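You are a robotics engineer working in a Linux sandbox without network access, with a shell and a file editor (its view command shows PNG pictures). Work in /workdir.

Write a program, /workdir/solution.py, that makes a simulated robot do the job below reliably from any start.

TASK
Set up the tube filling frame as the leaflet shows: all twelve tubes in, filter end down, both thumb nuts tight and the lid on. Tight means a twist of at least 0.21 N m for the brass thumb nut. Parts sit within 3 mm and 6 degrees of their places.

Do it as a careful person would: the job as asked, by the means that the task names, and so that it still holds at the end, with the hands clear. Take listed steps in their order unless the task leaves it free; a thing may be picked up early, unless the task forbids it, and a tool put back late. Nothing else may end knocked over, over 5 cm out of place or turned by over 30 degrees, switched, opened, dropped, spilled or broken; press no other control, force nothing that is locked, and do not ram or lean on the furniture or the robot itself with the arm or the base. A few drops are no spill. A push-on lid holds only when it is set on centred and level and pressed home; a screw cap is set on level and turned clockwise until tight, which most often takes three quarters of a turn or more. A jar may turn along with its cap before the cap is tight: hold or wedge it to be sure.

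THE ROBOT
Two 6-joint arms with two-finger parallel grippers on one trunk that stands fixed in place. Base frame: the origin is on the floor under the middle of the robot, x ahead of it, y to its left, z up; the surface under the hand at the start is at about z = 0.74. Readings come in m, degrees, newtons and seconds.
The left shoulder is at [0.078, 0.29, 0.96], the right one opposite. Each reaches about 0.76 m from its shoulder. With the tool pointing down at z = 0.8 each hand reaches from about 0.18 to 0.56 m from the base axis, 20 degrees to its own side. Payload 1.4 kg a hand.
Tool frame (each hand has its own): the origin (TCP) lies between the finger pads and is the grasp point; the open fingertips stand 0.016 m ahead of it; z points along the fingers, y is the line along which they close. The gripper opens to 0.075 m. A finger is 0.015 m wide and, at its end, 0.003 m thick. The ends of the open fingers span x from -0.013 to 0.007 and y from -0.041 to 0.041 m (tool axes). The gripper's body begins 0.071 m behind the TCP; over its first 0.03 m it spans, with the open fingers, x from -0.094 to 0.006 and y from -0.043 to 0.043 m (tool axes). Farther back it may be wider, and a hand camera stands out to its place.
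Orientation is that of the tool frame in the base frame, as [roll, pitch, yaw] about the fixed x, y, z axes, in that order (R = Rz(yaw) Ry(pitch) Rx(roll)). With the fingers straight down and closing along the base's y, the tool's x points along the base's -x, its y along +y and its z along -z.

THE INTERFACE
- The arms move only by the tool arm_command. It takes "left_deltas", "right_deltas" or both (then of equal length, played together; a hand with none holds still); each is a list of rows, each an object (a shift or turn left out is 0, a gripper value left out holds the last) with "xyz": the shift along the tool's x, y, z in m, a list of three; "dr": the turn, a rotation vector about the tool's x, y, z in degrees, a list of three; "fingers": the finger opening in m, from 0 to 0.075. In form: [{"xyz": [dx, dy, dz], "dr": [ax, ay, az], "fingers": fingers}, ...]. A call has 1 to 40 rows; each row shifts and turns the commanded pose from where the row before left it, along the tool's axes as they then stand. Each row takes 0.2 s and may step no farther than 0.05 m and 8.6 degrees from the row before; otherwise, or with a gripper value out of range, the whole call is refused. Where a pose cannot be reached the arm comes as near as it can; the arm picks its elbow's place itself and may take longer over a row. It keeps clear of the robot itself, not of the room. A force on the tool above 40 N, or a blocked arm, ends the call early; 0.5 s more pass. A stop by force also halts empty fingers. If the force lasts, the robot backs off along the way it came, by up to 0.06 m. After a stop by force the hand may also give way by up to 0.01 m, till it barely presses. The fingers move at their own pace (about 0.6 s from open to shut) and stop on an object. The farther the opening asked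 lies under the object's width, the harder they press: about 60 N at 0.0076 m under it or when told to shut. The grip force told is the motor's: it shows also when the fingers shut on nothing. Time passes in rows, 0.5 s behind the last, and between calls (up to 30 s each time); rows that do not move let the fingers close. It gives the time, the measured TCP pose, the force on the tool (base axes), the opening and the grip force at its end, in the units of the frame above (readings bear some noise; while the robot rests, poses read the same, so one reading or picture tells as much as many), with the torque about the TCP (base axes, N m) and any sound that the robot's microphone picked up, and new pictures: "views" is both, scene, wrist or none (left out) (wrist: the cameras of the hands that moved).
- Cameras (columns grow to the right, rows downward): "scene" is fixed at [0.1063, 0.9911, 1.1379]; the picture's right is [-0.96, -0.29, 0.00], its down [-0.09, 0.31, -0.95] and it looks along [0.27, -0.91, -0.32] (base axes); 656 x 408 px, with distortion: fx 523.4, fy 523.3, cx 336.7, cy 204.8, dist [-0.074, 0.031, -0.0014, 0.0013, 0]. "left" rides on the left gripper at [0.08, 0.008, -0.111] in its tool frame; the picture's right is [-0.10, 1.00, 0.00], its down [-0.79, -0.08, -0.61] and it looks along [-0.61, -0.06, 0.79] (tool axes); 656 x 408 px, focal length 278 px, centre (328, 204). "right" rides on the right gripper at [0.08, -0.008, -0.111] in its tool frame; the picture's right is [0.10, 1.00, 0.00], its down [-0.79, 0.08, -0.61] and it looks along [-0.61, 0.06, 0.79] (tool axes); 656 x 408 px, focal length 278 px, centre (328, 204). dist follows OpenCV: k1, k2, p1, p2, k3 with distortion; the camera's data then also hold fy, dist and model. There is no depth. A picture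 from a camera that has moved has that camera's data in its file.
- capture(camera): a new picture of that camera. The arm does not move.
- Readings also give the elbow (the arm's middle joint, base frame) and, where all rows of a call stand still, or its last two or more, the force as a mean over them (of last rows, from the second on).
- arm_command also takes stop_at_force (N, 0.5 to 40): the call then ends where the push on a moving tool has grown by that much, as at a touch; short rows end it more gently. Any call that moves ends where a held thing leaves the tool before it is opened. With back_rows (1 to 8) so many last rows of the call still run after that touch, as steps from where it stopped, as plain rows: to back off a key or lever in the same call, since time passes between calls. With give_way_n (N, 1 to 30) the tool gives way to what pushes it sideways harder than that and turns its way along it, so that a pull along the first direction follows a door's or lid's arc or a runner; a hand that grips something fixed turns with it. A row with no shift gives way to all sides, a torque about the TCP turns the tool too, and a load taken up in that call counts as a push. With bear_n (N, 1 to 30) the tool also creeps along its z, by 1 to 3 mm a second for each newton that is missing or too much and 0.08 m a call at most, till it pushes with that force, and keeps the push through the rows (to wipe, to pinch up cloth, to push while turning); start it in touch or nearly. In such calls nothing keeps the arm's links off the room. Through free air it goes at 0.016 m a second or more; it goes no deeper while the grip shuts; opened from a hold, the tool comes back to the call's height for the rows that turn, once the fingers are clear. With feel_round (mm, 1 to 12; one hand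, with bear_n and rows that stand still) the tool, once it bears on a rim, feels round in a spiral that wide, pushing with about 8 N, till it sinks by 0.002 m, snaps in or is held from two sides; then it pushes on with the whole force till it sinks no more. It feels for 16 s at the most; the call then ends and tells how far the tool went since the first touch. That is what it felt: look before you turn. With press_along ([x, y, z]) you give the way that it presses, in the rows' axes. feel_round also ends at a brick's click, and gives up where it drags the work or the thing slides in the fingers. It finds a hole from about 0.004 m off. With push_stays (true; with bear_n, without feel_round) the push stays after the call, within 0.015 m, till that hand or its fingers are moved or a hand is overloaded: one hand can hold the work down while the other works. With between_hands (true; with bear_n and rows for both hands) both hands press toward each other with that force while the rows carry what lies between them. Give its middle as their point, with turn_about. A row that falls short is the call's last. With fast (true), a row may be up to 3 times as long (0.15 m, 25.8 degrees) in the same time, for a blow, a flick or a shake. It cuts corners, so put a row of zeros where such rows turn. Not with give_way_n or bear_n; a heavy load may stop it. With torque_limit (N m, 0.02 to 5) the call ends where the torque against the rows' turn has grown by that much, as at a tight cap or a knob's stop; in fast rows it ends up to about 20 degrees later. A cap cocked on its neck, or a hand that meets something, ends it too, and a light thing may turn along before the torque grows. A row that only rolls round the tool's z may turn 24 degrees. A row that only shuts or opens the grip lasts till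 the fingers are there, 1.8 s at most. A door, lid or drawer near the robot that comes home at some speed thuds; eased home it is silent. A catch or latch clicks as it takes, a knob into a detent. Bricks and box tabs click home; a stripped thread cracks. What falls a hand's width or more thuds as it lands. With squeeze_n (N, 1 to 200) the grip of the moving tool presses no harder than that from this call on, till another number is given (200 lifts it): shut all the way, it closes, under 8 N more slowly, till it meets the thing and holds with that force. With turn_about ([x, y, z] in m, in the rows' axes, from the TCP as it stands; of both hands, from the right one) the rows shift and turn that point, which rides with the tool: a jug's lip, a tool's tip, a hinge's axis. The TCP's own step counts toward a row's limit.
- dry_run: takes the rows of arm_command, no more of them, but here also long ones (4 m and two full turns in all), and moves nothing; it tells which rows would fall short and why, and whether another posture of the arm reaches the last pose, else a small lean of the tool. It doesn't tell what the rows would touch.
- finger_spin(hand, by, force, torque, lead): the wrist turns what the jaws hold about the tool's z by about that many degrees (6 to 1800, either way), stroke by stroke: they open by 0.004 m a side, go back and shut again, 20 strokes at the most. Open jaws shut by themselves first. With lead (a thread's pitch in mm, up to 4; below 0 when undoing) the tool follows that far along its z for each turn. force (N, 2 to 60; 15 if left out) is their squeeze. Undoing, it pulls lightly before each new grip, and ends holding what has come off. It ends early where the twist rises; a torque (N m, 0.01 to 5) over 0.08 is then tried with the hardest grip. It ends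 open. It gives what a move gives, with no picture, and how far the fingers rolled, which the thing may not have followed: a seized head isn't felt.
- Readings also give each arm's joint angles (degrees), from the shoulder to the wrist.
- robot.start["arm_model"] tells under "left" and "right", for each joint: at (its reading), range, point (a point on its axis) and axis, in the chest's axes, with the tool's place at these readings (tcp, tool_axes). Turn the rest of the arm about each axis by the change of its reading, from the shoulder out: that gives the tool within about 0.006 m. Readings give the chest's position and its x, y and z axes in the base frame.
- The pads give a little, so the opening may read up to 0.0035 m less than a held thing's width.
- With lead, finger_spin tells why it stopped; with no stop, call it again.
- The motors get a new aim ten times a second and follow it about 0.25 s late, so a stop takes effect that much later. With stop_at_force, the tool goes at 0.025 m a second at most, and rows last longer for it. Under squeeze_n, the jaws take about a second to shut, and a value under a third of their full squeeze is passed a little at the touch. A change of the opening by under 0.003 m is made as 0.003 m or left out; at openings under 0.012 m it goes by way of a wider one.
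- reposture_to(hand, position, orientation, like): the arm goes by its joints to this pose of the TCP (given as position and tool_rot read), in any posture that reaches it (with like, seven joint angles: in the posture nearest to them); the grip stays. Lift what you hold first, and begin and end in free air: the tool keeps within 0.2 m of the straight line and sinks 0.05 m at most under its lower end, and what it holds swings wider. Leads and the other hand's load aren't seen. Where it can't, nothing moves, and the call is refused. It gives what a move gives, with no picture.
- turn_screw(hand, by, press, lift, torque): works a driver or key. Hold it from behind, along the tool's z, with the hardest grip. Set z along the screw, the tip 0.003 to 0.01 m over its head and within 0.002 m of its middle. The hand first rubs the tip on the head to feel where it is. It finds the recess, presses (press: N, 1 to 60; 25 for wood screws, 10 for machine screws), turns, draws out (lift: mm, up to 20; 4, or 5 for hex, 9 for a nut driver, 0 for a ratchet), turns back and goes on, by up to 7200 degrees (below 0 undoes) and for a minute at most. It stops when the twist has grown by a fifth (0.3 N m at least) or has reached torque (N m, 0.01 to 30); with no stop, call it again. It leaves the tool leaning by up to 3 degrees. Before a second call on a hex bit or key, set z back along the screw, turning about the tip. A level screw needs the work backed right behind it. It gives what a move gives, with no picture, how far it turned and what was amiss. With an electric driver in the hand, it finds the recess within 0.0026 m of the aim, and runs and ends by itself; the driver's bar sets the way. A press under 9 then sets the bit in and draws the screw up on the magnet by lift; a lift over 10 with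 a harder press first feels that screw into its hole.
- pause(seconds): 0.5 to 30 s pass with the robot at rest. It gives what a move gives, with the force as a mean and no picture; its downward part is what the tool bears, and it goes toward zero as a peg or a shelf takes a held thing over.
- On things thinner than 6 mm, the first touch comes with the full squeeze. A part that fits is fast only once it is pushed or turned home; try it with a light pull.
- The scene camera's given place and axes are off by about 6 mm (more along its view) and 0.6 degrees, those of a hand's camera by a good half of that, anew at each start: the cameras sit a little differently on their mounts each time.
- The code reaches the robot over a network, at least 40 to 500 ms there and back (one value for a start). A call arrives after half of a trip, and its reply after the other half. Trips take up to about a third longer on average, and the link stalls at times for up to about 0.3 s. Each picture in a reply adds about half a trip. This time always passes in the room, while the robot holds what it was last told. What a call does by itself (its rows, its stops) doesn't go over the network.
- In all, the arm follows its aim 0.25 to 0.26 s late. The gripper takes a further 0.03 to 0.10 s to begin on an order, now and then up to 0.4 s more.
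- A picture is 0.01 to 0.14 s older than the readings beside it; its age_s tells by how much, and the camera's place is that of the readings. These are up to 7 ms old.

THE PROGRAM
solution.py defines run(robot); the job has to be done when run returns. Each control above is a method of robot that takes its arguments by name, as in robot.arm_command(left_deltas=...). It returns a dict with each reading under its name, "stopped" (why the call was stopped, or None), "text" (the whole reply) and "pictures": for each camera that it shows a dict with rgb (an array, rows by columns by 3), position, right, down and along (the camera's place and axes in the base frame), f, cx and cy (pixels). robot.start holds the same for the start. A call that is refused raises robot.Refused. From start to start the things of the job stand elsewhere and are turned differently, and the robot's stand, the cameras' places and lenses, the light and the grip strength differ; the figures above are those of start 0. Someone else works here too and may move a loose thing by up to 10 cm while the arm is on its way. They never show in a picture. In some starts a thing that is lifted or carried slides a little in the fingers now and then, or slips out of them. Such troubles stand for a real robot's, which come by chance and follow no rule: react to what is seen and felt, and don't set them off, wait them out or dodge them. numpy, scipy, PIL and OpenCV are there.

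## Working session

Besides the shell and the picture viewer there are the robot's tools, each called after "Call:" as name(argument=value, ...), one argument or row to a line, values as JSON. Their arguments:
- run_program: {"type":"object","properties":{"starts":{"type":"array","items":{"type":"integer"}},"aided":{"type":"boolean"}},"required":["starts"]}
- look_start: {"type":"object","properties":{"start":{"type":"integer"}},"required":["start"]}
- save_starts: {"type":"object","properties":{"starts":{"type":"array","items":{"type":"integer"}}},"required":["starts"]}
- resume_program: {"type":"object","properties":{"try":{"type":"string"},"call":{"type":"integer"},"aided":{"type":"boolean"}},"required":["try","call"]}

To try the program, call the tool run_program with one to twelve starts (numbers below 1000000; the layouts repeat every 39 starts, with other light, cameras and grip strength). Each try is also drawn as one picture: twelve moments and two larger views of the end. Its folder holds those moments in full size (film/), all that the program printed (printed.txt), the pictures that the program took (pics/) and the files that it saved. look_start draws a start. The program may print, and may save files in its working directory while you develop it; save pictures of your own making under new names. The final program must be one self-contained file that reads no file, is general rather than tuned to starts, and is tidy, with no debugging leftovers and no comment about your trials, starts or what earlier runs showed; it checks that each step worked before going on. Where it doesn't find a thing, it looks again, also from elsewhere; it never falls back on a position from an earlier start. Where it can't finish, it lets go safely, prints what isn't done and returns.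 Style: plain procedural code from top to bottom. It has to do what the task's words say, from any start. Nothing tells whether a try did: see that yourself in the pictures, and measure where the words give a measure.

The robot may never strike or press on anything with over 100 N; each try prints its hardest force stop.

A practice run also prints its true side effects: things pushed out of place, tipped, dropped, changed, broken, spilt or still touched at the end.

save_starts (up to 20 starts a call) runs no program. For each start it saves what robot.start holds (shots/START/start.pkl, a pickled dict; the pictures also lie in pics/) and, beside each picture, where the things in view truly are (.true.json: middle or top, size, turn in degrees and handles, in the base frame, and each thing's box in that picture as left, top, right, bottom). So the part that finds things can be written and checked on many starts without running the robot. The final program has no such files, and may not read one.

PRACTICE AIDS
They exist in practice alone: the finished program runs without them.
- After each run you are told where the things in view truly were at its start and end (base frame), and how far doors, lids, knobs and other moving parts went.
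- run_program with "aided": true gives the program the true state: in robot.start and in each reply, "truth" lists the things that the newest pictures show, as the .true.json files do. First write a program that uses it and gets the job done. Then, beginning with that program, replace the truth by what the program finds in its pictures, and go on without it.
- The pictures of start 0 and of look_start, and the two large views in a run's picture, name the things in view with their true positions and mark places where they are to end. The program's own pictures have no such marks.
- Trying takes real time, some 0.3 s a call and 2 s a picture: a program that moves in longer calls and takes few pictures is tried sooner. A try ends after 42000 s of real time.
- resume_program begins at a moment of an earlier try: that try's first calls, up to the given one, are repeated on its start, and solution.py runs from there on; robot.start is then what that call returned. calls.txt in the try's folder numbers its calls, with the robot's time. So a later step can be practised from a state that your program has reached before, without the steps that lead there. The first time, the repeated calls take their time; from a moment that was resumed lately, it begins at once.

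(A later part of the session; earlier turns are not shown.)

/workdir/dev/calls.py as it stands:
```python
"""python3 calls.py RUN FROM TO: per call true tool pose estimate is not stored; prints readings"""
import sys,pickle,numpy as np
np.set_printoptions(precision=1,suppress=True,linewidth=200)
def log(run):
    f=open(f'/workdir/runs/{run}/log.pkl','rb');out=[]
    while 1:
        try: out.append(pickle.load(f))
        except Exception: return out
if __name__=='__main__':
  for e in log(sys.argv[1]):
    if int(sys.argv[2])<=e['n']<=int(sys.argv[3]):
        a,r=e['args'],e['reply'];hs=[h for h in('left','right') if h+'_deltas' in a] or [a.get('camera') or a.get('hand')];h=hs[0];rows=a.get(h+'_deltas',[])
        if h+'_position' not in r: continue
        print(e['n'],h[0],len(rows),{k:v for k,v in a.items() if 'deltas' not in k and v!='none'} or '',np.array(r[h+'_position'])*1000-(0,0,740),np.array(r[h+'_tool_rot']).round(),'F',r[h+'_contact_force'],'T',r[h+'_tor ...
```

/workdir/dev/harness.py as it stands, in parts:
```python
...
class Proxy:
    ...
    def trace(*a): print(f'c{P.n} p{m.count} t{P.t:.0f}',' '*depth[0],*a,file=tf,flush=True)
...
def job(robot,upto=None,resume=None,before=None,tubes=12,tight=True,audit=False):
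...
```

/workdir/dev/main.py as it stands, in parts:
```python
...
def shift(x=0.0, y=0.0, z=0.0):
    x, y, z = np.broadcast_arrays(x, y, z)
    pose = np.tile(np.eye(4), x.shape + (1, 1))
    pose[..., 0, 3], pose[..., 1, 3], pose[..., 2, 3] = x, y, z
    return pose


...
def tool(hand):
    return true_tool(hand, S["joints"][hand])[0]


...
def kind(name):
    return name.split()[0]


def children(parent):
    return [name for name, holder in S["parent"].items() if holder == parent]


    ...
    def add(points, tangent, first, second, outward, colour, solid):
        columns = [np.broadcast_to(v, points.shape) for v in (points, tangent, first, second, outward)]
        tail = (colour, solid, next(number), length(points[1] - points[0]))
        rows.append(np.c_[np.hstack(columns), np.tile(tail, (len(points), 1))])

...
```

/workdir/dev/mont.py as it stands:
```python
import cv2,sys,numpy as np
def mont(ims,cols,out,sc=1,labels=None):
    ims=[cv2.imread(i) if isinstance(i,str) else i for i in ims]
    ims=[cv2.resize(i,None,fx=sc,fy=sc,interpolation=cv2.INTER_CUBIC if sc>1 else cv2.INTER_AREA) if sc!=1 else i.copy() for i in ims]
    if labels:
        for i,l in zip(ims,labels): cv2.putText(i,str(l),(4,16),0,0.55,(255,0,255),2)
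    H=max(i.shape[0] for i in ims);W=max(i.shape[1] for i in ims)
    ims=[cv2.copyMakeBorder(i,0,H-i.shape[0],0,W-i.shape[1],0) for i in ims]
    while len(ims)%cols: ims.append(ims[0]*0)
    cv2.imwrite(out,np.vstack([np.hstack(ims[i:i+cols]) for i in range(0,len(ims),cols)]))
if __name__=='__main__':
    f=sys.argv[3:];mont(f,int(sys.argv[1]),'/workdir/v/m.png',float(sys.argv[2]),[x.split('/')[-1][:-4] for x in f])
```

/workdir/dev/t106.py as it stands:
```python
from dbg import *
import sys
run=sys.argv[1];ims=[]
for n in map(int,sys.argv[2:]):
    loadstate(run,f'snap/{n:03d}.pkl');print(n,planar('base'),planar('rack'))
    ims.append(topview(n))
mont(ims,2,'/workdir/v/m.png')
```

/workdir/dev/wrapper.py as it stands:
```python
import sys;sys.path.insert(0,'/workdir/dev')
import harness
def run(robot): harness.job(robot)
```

```bash
cd /workdir/dev; export PYTHONPATH=.:$PYTHONPATH; python3 calls.py 062_start1230 30 52 | cut -c1-190; python3 calls.py 062_start1234 122 138 | cut -c1-190; grep -h -i "force stop\|hardest" ../runs/062_start123[04]/printed.txt; for r in ../runs/0[4-9]*/; do c=$(grep -c "passed its limit" $r/trace.txt 2>/dev/null); [ "${c:-0}" != "0" ] && echo $r $(grep -B3 "passed its limit" $r/trace.txt | grep -v -E "RAISE|PRINT|passed" | tail -1 | cut -c1-80); done; python3 t106.py 062_start1234 34 36
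```

```text
30 r 17 {'views': 'wrist'} [407.1 166.8 196.8] [ 179.   34. -119.] F [0.7, 0.0, 2.1] T [0.04, 0.0, 0.04] o31.6 0.0 
31 r 12  [414.1 179.8  95.4] [ 179.   33. -120.] F [-0.9, -2.6, 1.4] T [-0.07, 0.06, 0.04] o31.6 0.0 
32 r 6  [413.3 181.3  83.1] [ 179.   33. -120.] F [-1.3, -0.3, 2.5] T [-0.07, 0.08, -0.02] o31.6 0.2 
33 r 6 {'squeeze_n': 200} [413.5 181.1  82.5] [ 179.   33. -120.] F [1.6, 0.8, 2.8] T [-0.04, 0.19, -0.05] o7.6 60.4 
34 r 6  [414.5 182.2  89.1] [ 179.   33. -120.] F [-0.5, -2.5, -17.6] T [0.22, 0.21, -0.01] o7.6 60.3 
35 r 6  [416.1 182.2  96.4] [ 179.   34. -120.] F [13.3, 13.2, -22.6] T [0.19, 0.47, 0.06] o7.6 60.1 
36 r 6  [412.4 176.   86.1] [ 179.   32. -120.] F [-5.6, -8.0, -11.9] T [0.18, 0.03, 0.05] o7.6 60.0 stopped in row 3 (right hand): the force
37 r 4  [412.1 174.6  83.9] [ 179.   31. -120.] F [-1.2, -2.6, -0.8] T [0.01, -0.02, 0.02] o31.6 0.0 
38 l 2  [229.8 439.7 270.6] [ 180.    0. -145.] F [0.1, 0.3, 0.3] T [-0.02, -0.02, 0.03] o0.0 11.3 
39 r 9  [404.2 161.  204. ] [ 179.   34. -120.] F [-1.1, -0.1, -2.2] T [0.04, -0.05, -0.04] o31.6 0.2 
40 r 3 {'views': 'wrist'} [403.1 162.1 196.9] [ 179.   33. -120.] F [-5.0, -5.8, -1.3] T [-0.09, 0.02, -0.05] o31.6 0.1 
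41 r 12  [414.9 178.4  98.4] [ 179.   33. -119.] F [-3.7, -5.0, 0.8] T [-0.04, 0.01, -0.02] o31.6 0.1 
42 r 1  [413.8 176.7  97. ] [ 179.   33. -119.] F [6.0, 7.1, -1.0] T [-0.05, 0.02, 0.0] o31.6 0.0 
43 r 1  [411.4 174.   94.6] [ 179.   32. -119.] F [3.0, 4.2, -2.0] T [0.0, 0.04, -0.02] o31.6 0.1 
44 r 6  [410.9 176.9  86.1] [ 179.   33. -118.] F [-2.2, -5.2, 0.2] T [-0.02, 0.0, -0.02] o31.6 0.1 
45 r 1  [412.6 176.2  85.4] [ 179.   33. -118.] F [-5.3, -7.0, 0.0] T [-0.06, 0.05, -0.06] o31.6 0.1 
46 r 1  [411.9 175.3  81.7] [ 179.   33. -118.] F [0.9, 1.4, 1.3] T [-0.04, 0.04, -0.04] o31.6 0.0 
47 r 6 {'squeeze_n': 200} [413.2 175.3  81.3] [ 179.   33. -118.] F [-6.4, -7.4, 0.5] T [0.08, -0.14, -0.11] o7.6 60.0 
48 r 6  [414.2 176.1  89.7] [ 179.   33. -118.] F [10.8, 12.3, -15.4] T [0.07, 0.23, 0.0] o7.6 60.5 
49 r 6  [397.9 157.7  87.6] [-179.   33. -118.] F [13.8, 8.9, -16.7] T [0.03, 0.71, 0.26] o7.6 60.3 
50 r 6  [377.9 154.6  86.6] [-180.   34. -118.] F [13.4, 7.6, -15.2] T [0.0, 0.44, 0.13] o7.6 60.0 
51 r 6  [359.2 145.5  86.2] [-180.   34. -117.] F [13.2, 7.4, -14.5] T [-0.06, 0.47, 0.14] o7.6 59.8 
52 r 6  [343.7 137.2  86. ] [ 180.   34. -117.] F [12.1, 6.8, -17.7] T [0.24, 0.23, 0.12] o7.6 60.1 
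122 l 4  [696.4 341.4  36. ] [-177.   47.  169.] F [-5.2, -0.6, 1.5] T [-0.01, 0.05, 0.01] o0.0 44.9 
123 l 1  [697.6 342.   36.2] [-177.   47.  169.] F [-8.6, -1.6, 2.3] T [-0.06, 0.04, 0.02] o0.0 44.3 
124 l 7  [699.3 342.6  28.5] [-177.   47.  169.] F [-9.5, -2.2, 2.1] T [-0.06, 0.03, -0.02] o0.0 44.3 
125 l 6  [698.7 335.3  22.9] [-177.   48.  168.] F [-3.6, 5.6, 12.0] T [-0.02, 0.03, 0.01] o0.0 44.7 
126 l 5  [700.3 314.2  24.2] [-177.   48.  169.] F [-2.2, 5.5, 10.4] T [-0.01, 0.03, -0.07] o0.0 44.4 
127 l 6  [700.  292.2  24.4] [-178.   48.  169.] F [-1.7, 6.1, 8.5] T [0.06, 0.04, -0.05] o0.0 44.0 
128 l 6  [700.8 274.2  25.5] [-179.   47.  170.] F [-6.9, 5.9, 11.0] T [0.3, -0.11, 0.17] o0.0 45.3 
129 l 6  [698.9 247.4  26.1] [-176.   47.  170.] F [0.1, 6.6, 9.4] T [0.11, -0.07, 0.08] o0.0 44.5 
130 l 6  [699.3 226.6  24.9] [-178.   47.  169.] F [-6.9, 8.1, 12.0] T [0.15, -0.07, 0.06] o0.0 44.1 
131 l 6  [699.4 203.5  25.5] [-177.   48.  170.] F [3.8, 6.7, 8.6] T [0.11, 0.11, 0.05] o0.0 44.2 
132 l 6  [695.7 177.8  25.4] [-175.   47.  170.] F [-4.2, 7.8, 11.9] T [0.16, 0.0, 0.08] o0.0 44.2 
133 l 6  [696.3 153.7  25. ] [-176.   46.  170.] F [-6.7, 9.2, 13.9] T [0.18, -0.02, 0.08] o0.0 43.7 
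134 l 6  [697.  129.5  26. ] [-175.   47.  171.] F [-3.7, 8.3, 8.6] T [0.06, 0.05, 0.01] o0.0 45.0 
135 l 3  [699.2 122.   29. ] [-175.   48.  171.] F [5.4, -0.1, 3.5] T [0.0, 0.06, 0.05] o0.0 0.0 stopped in row 3 (left hand): the force 
136 l 8  [698.9 121.1 112.1] [-175.   48.  170.] F [10.2, -2.7, -0.5] T [0.0, -0.08, 0.07] o0.0 0.0 
137 r 2  [417.  -56.7 196.2] [-178.   35. -102.] F [-0.1, 1.1, 1.0] T [0.0, 0.06, -0.02] o31.6 0.0 
138 r 20  [ 227.1 -441.4  272.2] [-180.   -1.  147.] F [1.7, -0.8, -1.3] T [0.0, -0.06, 0.03] o31.6 0.0 
../runs/041_start216/ c34 p21 t134 haul right [-135.8 -135.8] True
../runs/045_start241/ c533 p189 t1097 = None open 55.9 grip 56.3 F [-9.9, 1.1, -0.7] T [0.04, -0.0
../runs/049_start337/ c145 p39 t354 haul left [-106.5 -61.5] False
../runs/050_start1052/ c34 p21 t126 haul left [-62.1 231.8] True
../runs/055_start1075/ c68 p27 t210 haul left [-145.5 84. ] True
../runs/062_start1230/ c33 p21 t130 haul right [-135.8 -135.8] True
../runs/062_start1234/ c124 p35 t319 haul left [ -0. -219.] False
34 [419.31  76.07   0.   -97.36] [481.09 390.22  -0.2  106.36]
36 [418.5   73.55   0.31 -98.4 ] [481.1  390.18  -0.22 106.36]
```

View /workdir/v/m.png

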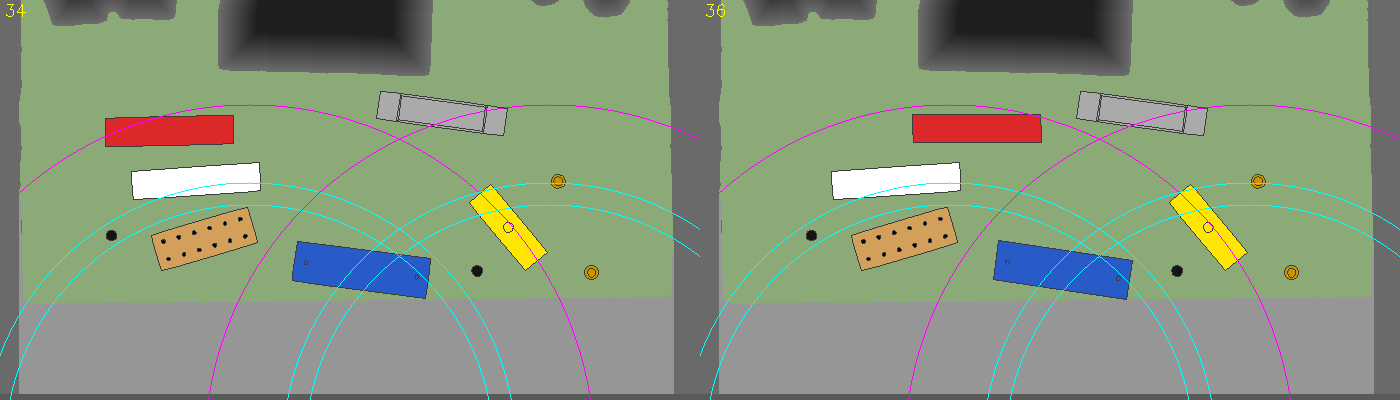

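```bash
cd /workdir; cat > solution.py <<'E'
import sys;sys.path.insert(0,'/workdir/dev')
import harness
def run(robot): harness.job(robot,resume=("062_start1198",63),upto="block")
E
grep -n "^63\b\|^ *63[ :.]" runs/062_start1198/calls.txt | cut -c1-200; sed -n 1,3p runs/062_start1198/calls.txt | cut -c1-200
```

```text
63:63 197.8 s arm_command
1 6.6 s arm_command
2 13.6 s arm_command
3 17.1 s arm_command
```

Call:
resume_program(
  try="062_start1198",
  call=63,
)

```text
start 1198: the program ran to its end; ended at 424 s after 95 calls; force stops 0; side effects: none; picture: runs/063_start1198/film.png
truly, at the start (base frame, m): filling frame base middle [0.486, -0.056, 0.816], turned -75.0 degrees; red rubber pad middle [0.666, 0.265, 0.744], turned 92.0 degrees; white tube block middle [0.503, 0.279, 0.755], turned -101.0 degrees; cork-tipped tube middle [0.379, 0.295, 0.796], turned -93.0 degrees; cork-tipped tube middle [0.378, 0.263, 0.796], turned -93.0 degrees; cork-tipped tube middle [0.376, 0.231, 0.796], turned -93.0 degrees; cork-tipped tube middle [0.374, 0.199, 0.796], turned -93.0 degrees; cork-tipped tube middle [0.373, 0.167, 0.796], turned -93.0 degrees; cork-tipped tube middle [0.371, 0.135, 0.796], turned -93.0 degrees; cork-tipped tube middle [0.343, 0.297, 0.796], turned -93.0 degrees; cork-tipped tube middle [0.342, 0.265, 0.796], turned -93.0 degrees; cork-tipped tube middle [0.34, 0.233, 0.796], turned -93.0 degrees; cork-tipped tube middle [0.338, 0.201, 0.796], turned -93.0 degrees; cork-tipped tube middle [0.337, 0.169, 0.796], turned -93.0 degrees; cork-tipped tube middle [0.335, 0.137, 0.796], turned -93.0 degrees; black sleeve middle [0.619, -0.032, 0.775], turned -44.0 degrees
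truly, at the end (base frame, m): filling frame base middle [0.39, -0.018, 0.816], turned -124.0 degrees; red rubber pad middle [0.39, -0.018, 0.76], turned 56.0 degrees; white tube block middle [0.39, -0.019, 0.779], turned -124.0 degrees; cork-tipped tube middle [0.379, 0.295, 0.796], turned -93.0 degrees; cork-tipped tube middle [0.378, 0.263, 0.796], turned -93.0 degrees; cork-tipped tube middle [0.376, 0.231, 0.796], turned -93.0 degrees; cork-tipped tube middle [0.374, 0.199, 0.796], turned -93.0 degrees; cork-tipped tube middle [0.373, 0.167, 0.796], turned -93.0 degrees; cork-tipped tube middle [0.371, 0.135, 0.796], turned -93.0 degrees; cork-tipped tube middle [0.343, 0.297, 0.796], turned -93.0 degrees; cork-tipped tube middle [0.342, 0.265, 0.796], turned -93.0 degrees; cork-tipped tube middle [0.34, 0.233, 0.796], turned -93.0 degrees; cork-tipped tube middle [0.338, 0.201, 0.796], turned -93.0 degrees; cork-tipped tube middle [0.337, 0.169, 0.796], turned -93.0 degrees; cork-tipped tube middle [0.335, 0.137, 0.796], turned -93.0 degrees; black sleeve middle [0.619, -0.032, 0.775], turned -44.0 degrees
done to ['block'] 158 calls 424 s 13 cpu 0 retries 248 MB
```

```bash
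cd /workdir; cat > dev/x_jam.py <<'E'
def inject(m,P):
    sl=m.slide;seen=set()
    def slide(hand,goal,speed=12,**o):
        if 'stop_at_force' in o:
            k=m.kind(m.children(hand)[0])
            if k not in seen:
                seen.add(k);d=(goal-m.tool(hand))[2,3]
                sl(hand,m.shift(0,0,0.6*d)@m.tool(hand),speed,**o);m.trace('INJECT',k,round(d));raise RuntimeError('injected jam')
        return sl(hand,goal,speed,**o)
    m.slide=slide
E
cat > solution.py <<'E'
import sys;sys.path.insert(0,'/workdir/dev')
import harness,x_jam
def run(robot): harness.job(robot,resume=("062_start1198",63),before=x_jam.inject,tubes=2,tight=False)
E
```

```text
(no output)
```

Call:
resume_program(
  try="062_start1198",
  call=63,
)

```text
start 1198: the program ran to its end; ended at 1256 s after 476 calls; force stops 0; side effects: none; picture: runs/064_start1198/film.png
truly, at the start (base frame, m): filling frame base middle [0.486, -0.056, 0.816], turned -75.0 degrees; red rubber pad middle [0.666, 0.265, 0.744], turned 92.0 degrees; white tube block middle [0.503, 0.279, 0.755], turned -101.0 degrees; cork-tipped tube middle [0.379, 0.295, 0.796], turned -93.0 degrees; cork-tipped tube middle [0.378, 0.263, 0.796], turned -93.0 degrees; cork-tipped tube middle [0.376, 0.231, 0.796], turned -93.0 degrees; cork-tipped tube middle [0.374, 0.199, 0.796], turned -93.0 degrees; cork-tipped tube middle [0.373, 0.167, 0.796], turned -93.0 degrees; cork-tipped tube middle [0.371, 0.135, 0.796], turned -93.0 degrees; cork-tipped tube middle [0.343, 0.297, 0.796], turned -93.0 degrees; cork-tipped tube middle [0.342, 0.265, 0.796], turned -93.0 degrees; cork-tipped tube middle [0.34, 0.233, 0.796], turned -93.0 degrees; cork-tipped tube middle [0.338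, 0.201, 0.796], turned -93.0 degrees; cork-tipped tube middle [0.337, 0.169, 0.796], turned -93.0 degrees; cork-tipped tube middle [0.335, 0.137, 0.796], turned -93.0 degrees; black sleeve middle [0.619, -0.032, 0.775], turned -44.0 degrees
truly, at the end (base frame, m): filling frame base middle [0.39, -0.018, 0.816], turned -124.0 degrees; red rubber pad middle [0.39, -0.018, 0.76], turned 56.0 degrees; white tube block middle [0.39, -0.018, 0.779], turned -124.0 degrees; cork-tipped tube middle [0.382, 0.294, 0.796], turned -94.0 degrees; cork-tipped tube middle [0.38, 0.262, 0.796], turned -94.0 degrees; cork-tipped tube middle [0.378, 0.23, 0.796], turned -94.0 degrees; cork-tipped tube middle [0.376, 0.198, 0.796], turned -94.0 degrees; cork-tipped tube middle [0.374, 0.166, 0.796], turned -94.0 degrees; cork-tipped tube middle [0.372, 0.134, 0.796], turned -94.0 degrees; cork-tipped tube middle [0.362, -0.084, 0.814], turned -150.0 degrees; cork-tipped tube middle [0.378, -0.061, 0.814], turned 173.0 degrees; cork-tipped tube middle [0.342, 0.233, 0.796], turned -94.0 degrees; cork-tipped tube middle [0.34, 0.201, 0.796], turned -94.0 degrees; cork-tipped tube middle [0.338, 0.169, 0.796], turned -94.0 degrees; cork-tipped tube middle [0.336, 0.137, 0.796], turned -94.0 degrees; black sleeve middle [0.453, 0.075, 0.829], turned -30.0 degrees
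done to ['lid'] 539 calls 1256 s 58 cpu 7 retries 304 MB
```

```bash
cd /workdir; grep -E "INJECT|RAISE|let_go|stopped" runs/064_start1198/trace.txt | cut -c1-130; cp dev/wrapper.py solution.py
```

```text
c108 p12 t304    INJECT pad -85
c109 p12 t310    RAISE injected jam
c129 p21 t350    let_go right pad base <381,-17,16> #6
c152 p30 t412    INJECT block -110
c153 p30 t418    RAISE injected jam
c165 p37 t450    let_go left block base <381,-17,24> #6
c186 p45 t500    INJECT tube -13
c187 p45 t503    RAISE injected jam
c230 p59 t573    let_go left tube 1 block <353,-83,23> #6
c266 p74 t643    let_go left tube 3 block <369,-60,23> #6
c287 p83 t701    INJECT sleeve -89
c288 p83 t706    RAISE injected jam
c308 p93 t755    let_go right sleeve 1 base <318,-111,55> #6
c337 p104 t817    let_go right sleeve 2 base <443,76,55> #6
c406 p118 t969    INJECT tray -16
c407 p118 t972    RAISE injected jam
c423 p127 t1006    let_go right tray base <381,-17,126> #6
c441 p135 t1047    INJECT nut -2
c442 p135 t1050    RAISE injected jam
c455 p141 t1076    let_go right nut 1 base <319,-111,142> #6
c477 p150 t1127    let_go right nut 2 base <443,76,142> #6
c512 p165 t1196    INJECT lid -6
c513 p165 t1199    RAISE injected jam
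c533 p173 t1240    let_go right lid tray <381,-17,143> #6
```

View /workdir/runs/064_start1198/film.png

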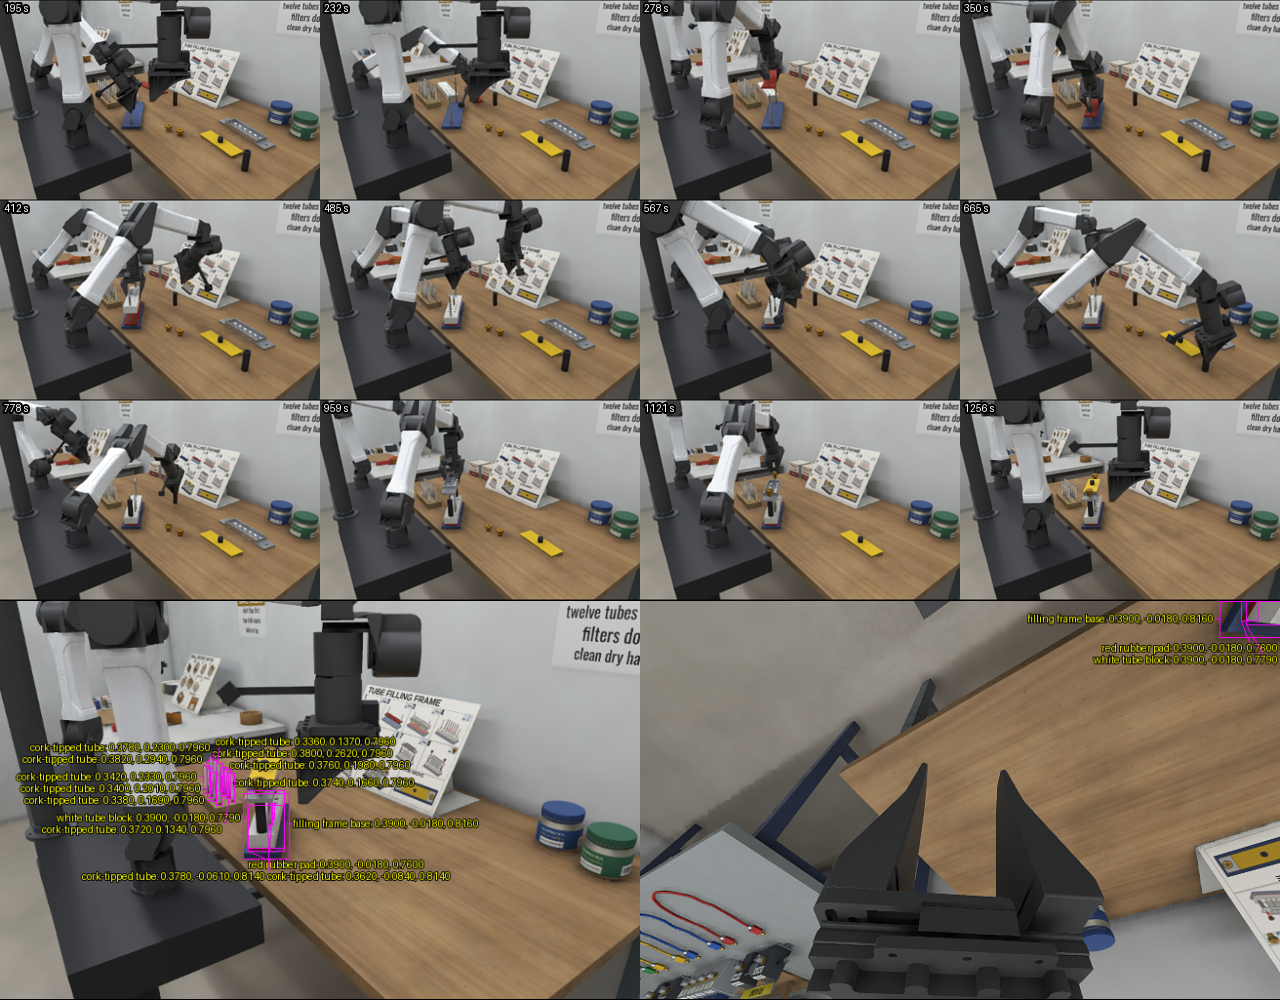

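```bash
cd /workdir/dev; export PYTHONPATH=.:$PYTHONPATH; python3 -c "import build"; awk 'length>120{print FILENAME": "FNR}' main.py; python3 - <<'E'
import ast,re,collections
src=open('main.py').read();t=ast.parse(src)
names=[]
for n in t.body:
    if isinstance(n,ast.FunctionDef): names.append(n.name)
    elif isinstance(n,ast.Assign):
        for x in ast.walk(n.targets[0]):
            if isinstance(x,ast.Name): names.append(x.id)
    elif isinstance(n,(ast.Import,ast.ImportFrom)): names+=[(a.asname or a.name).split('.')[0] for a in n.names]
use=collections.Counter(x.id for x in ast.walk(t) if isinstance(x,ast.Name) and isinstance(x.ctx,ast.Load))
print('unused',[n for n in names if not use[n]], 'dups',[n for n,c in collections.Counter(names).items() if c>1])
for f in ast.walk(t):
    if isinstance(f,ast.FunctionDef):
        st={x.id for x in ast.walk(f) if isinstance(x,ast.Name) and isinstance(x.ctx,ast.Store)}|{a.arg for a in f.args.args}
        ld={x.id for x in ast.walk(f) if isinstance(x,ast.Name) and isinstance(x.ctx,ast.Load)}
        if st-ld-{'_'}: print(f.name,st-ld-{'_'})
print(re.findall(r'open\(|pickle|truth|class ',src),len(src.split('\n')))
E
sed -n 1,22p main.py; cp main.py ../solution.py; cp main.py final_065.py; cp -r ../src ../v/src_065; cat ends.py
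```

```text
unused ['run'] dups []
[] 2535
"""Set up the tube filling frame: pad, block, twelve tubes, sleeves, tray, thumb nuts and lid.

Lengths are in mm, angles in radians, and z counts from the table top. One Kalman filter holds the errors of both
arms and the poses of all parts; every picture of a hand camera corrects it by the parts' edges.
"""
import itertools

import cv2
import numpy as np
from scipy.spatial.transform import Rotation

DEG = np.pi / 180
TABLE_HEIGHT = 740.0
SIDE = {"left": 1, "right": -1}
OTHER = {"left": "right", "right": "left"}
S = {}

# ---------------------------------------------------------------- rigid motions


def shift(x=0.0, y=0.0, z=0.0):
    x, y, z = np.broadcast_arrays(x, y, z)
"""ends.py PREFIX: the end of each try, enlarged about the frame"""
import sys,glob,cv2,numpy as np,os
from mont import mont
ims=[]
for d in sorted(glob.glob(f'/workdir/runs/{sys.argv[1]}*')):
    im=cv2.imread(sorted(glob.glob(d+'/film/*.png'))[-1]);h=cv2.cvtColor(im,cv2.COLOR_BGR2HSV).astype(int)
    blue=(abs(h[...,0]-112)<10)&(h[...,1]>90)&(h[...,2]>40);yel=(abs(h[...,0]-24)<6)&(h[...,1]>170)&(h[...,2]>130)
    red=((h[...,0]<6)|(h[...,0]>172))&(h[...,1]>130)
    k=lambda a,w,hh:cv2.blur(a.astype(np.float32),(w,hh))
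    s=np.sqrt(k(blue,30,14)*k(red,30,14))*(np.roll(k(yel,80,40),50,0)+.002);y,x=np.unravel_index(s.argmax(),s.shape)
    x=np.clip(x,110,im.shape[1]-110);y=np.clip(y,105,im.shape[0]-35)
    c=cv2.resize(im[y-105:y+35,x-110:x+110],None,fx=1.7,fy=1.7,interpolation=cv2.INTER_CUBIC);cv2.putText(c,d.split('start')[-1],(3,16),0,.6,(0,0,255),2);ims.append(c)
mont(ims,4,'/workdir/v/m.png');print(im.shape)
```

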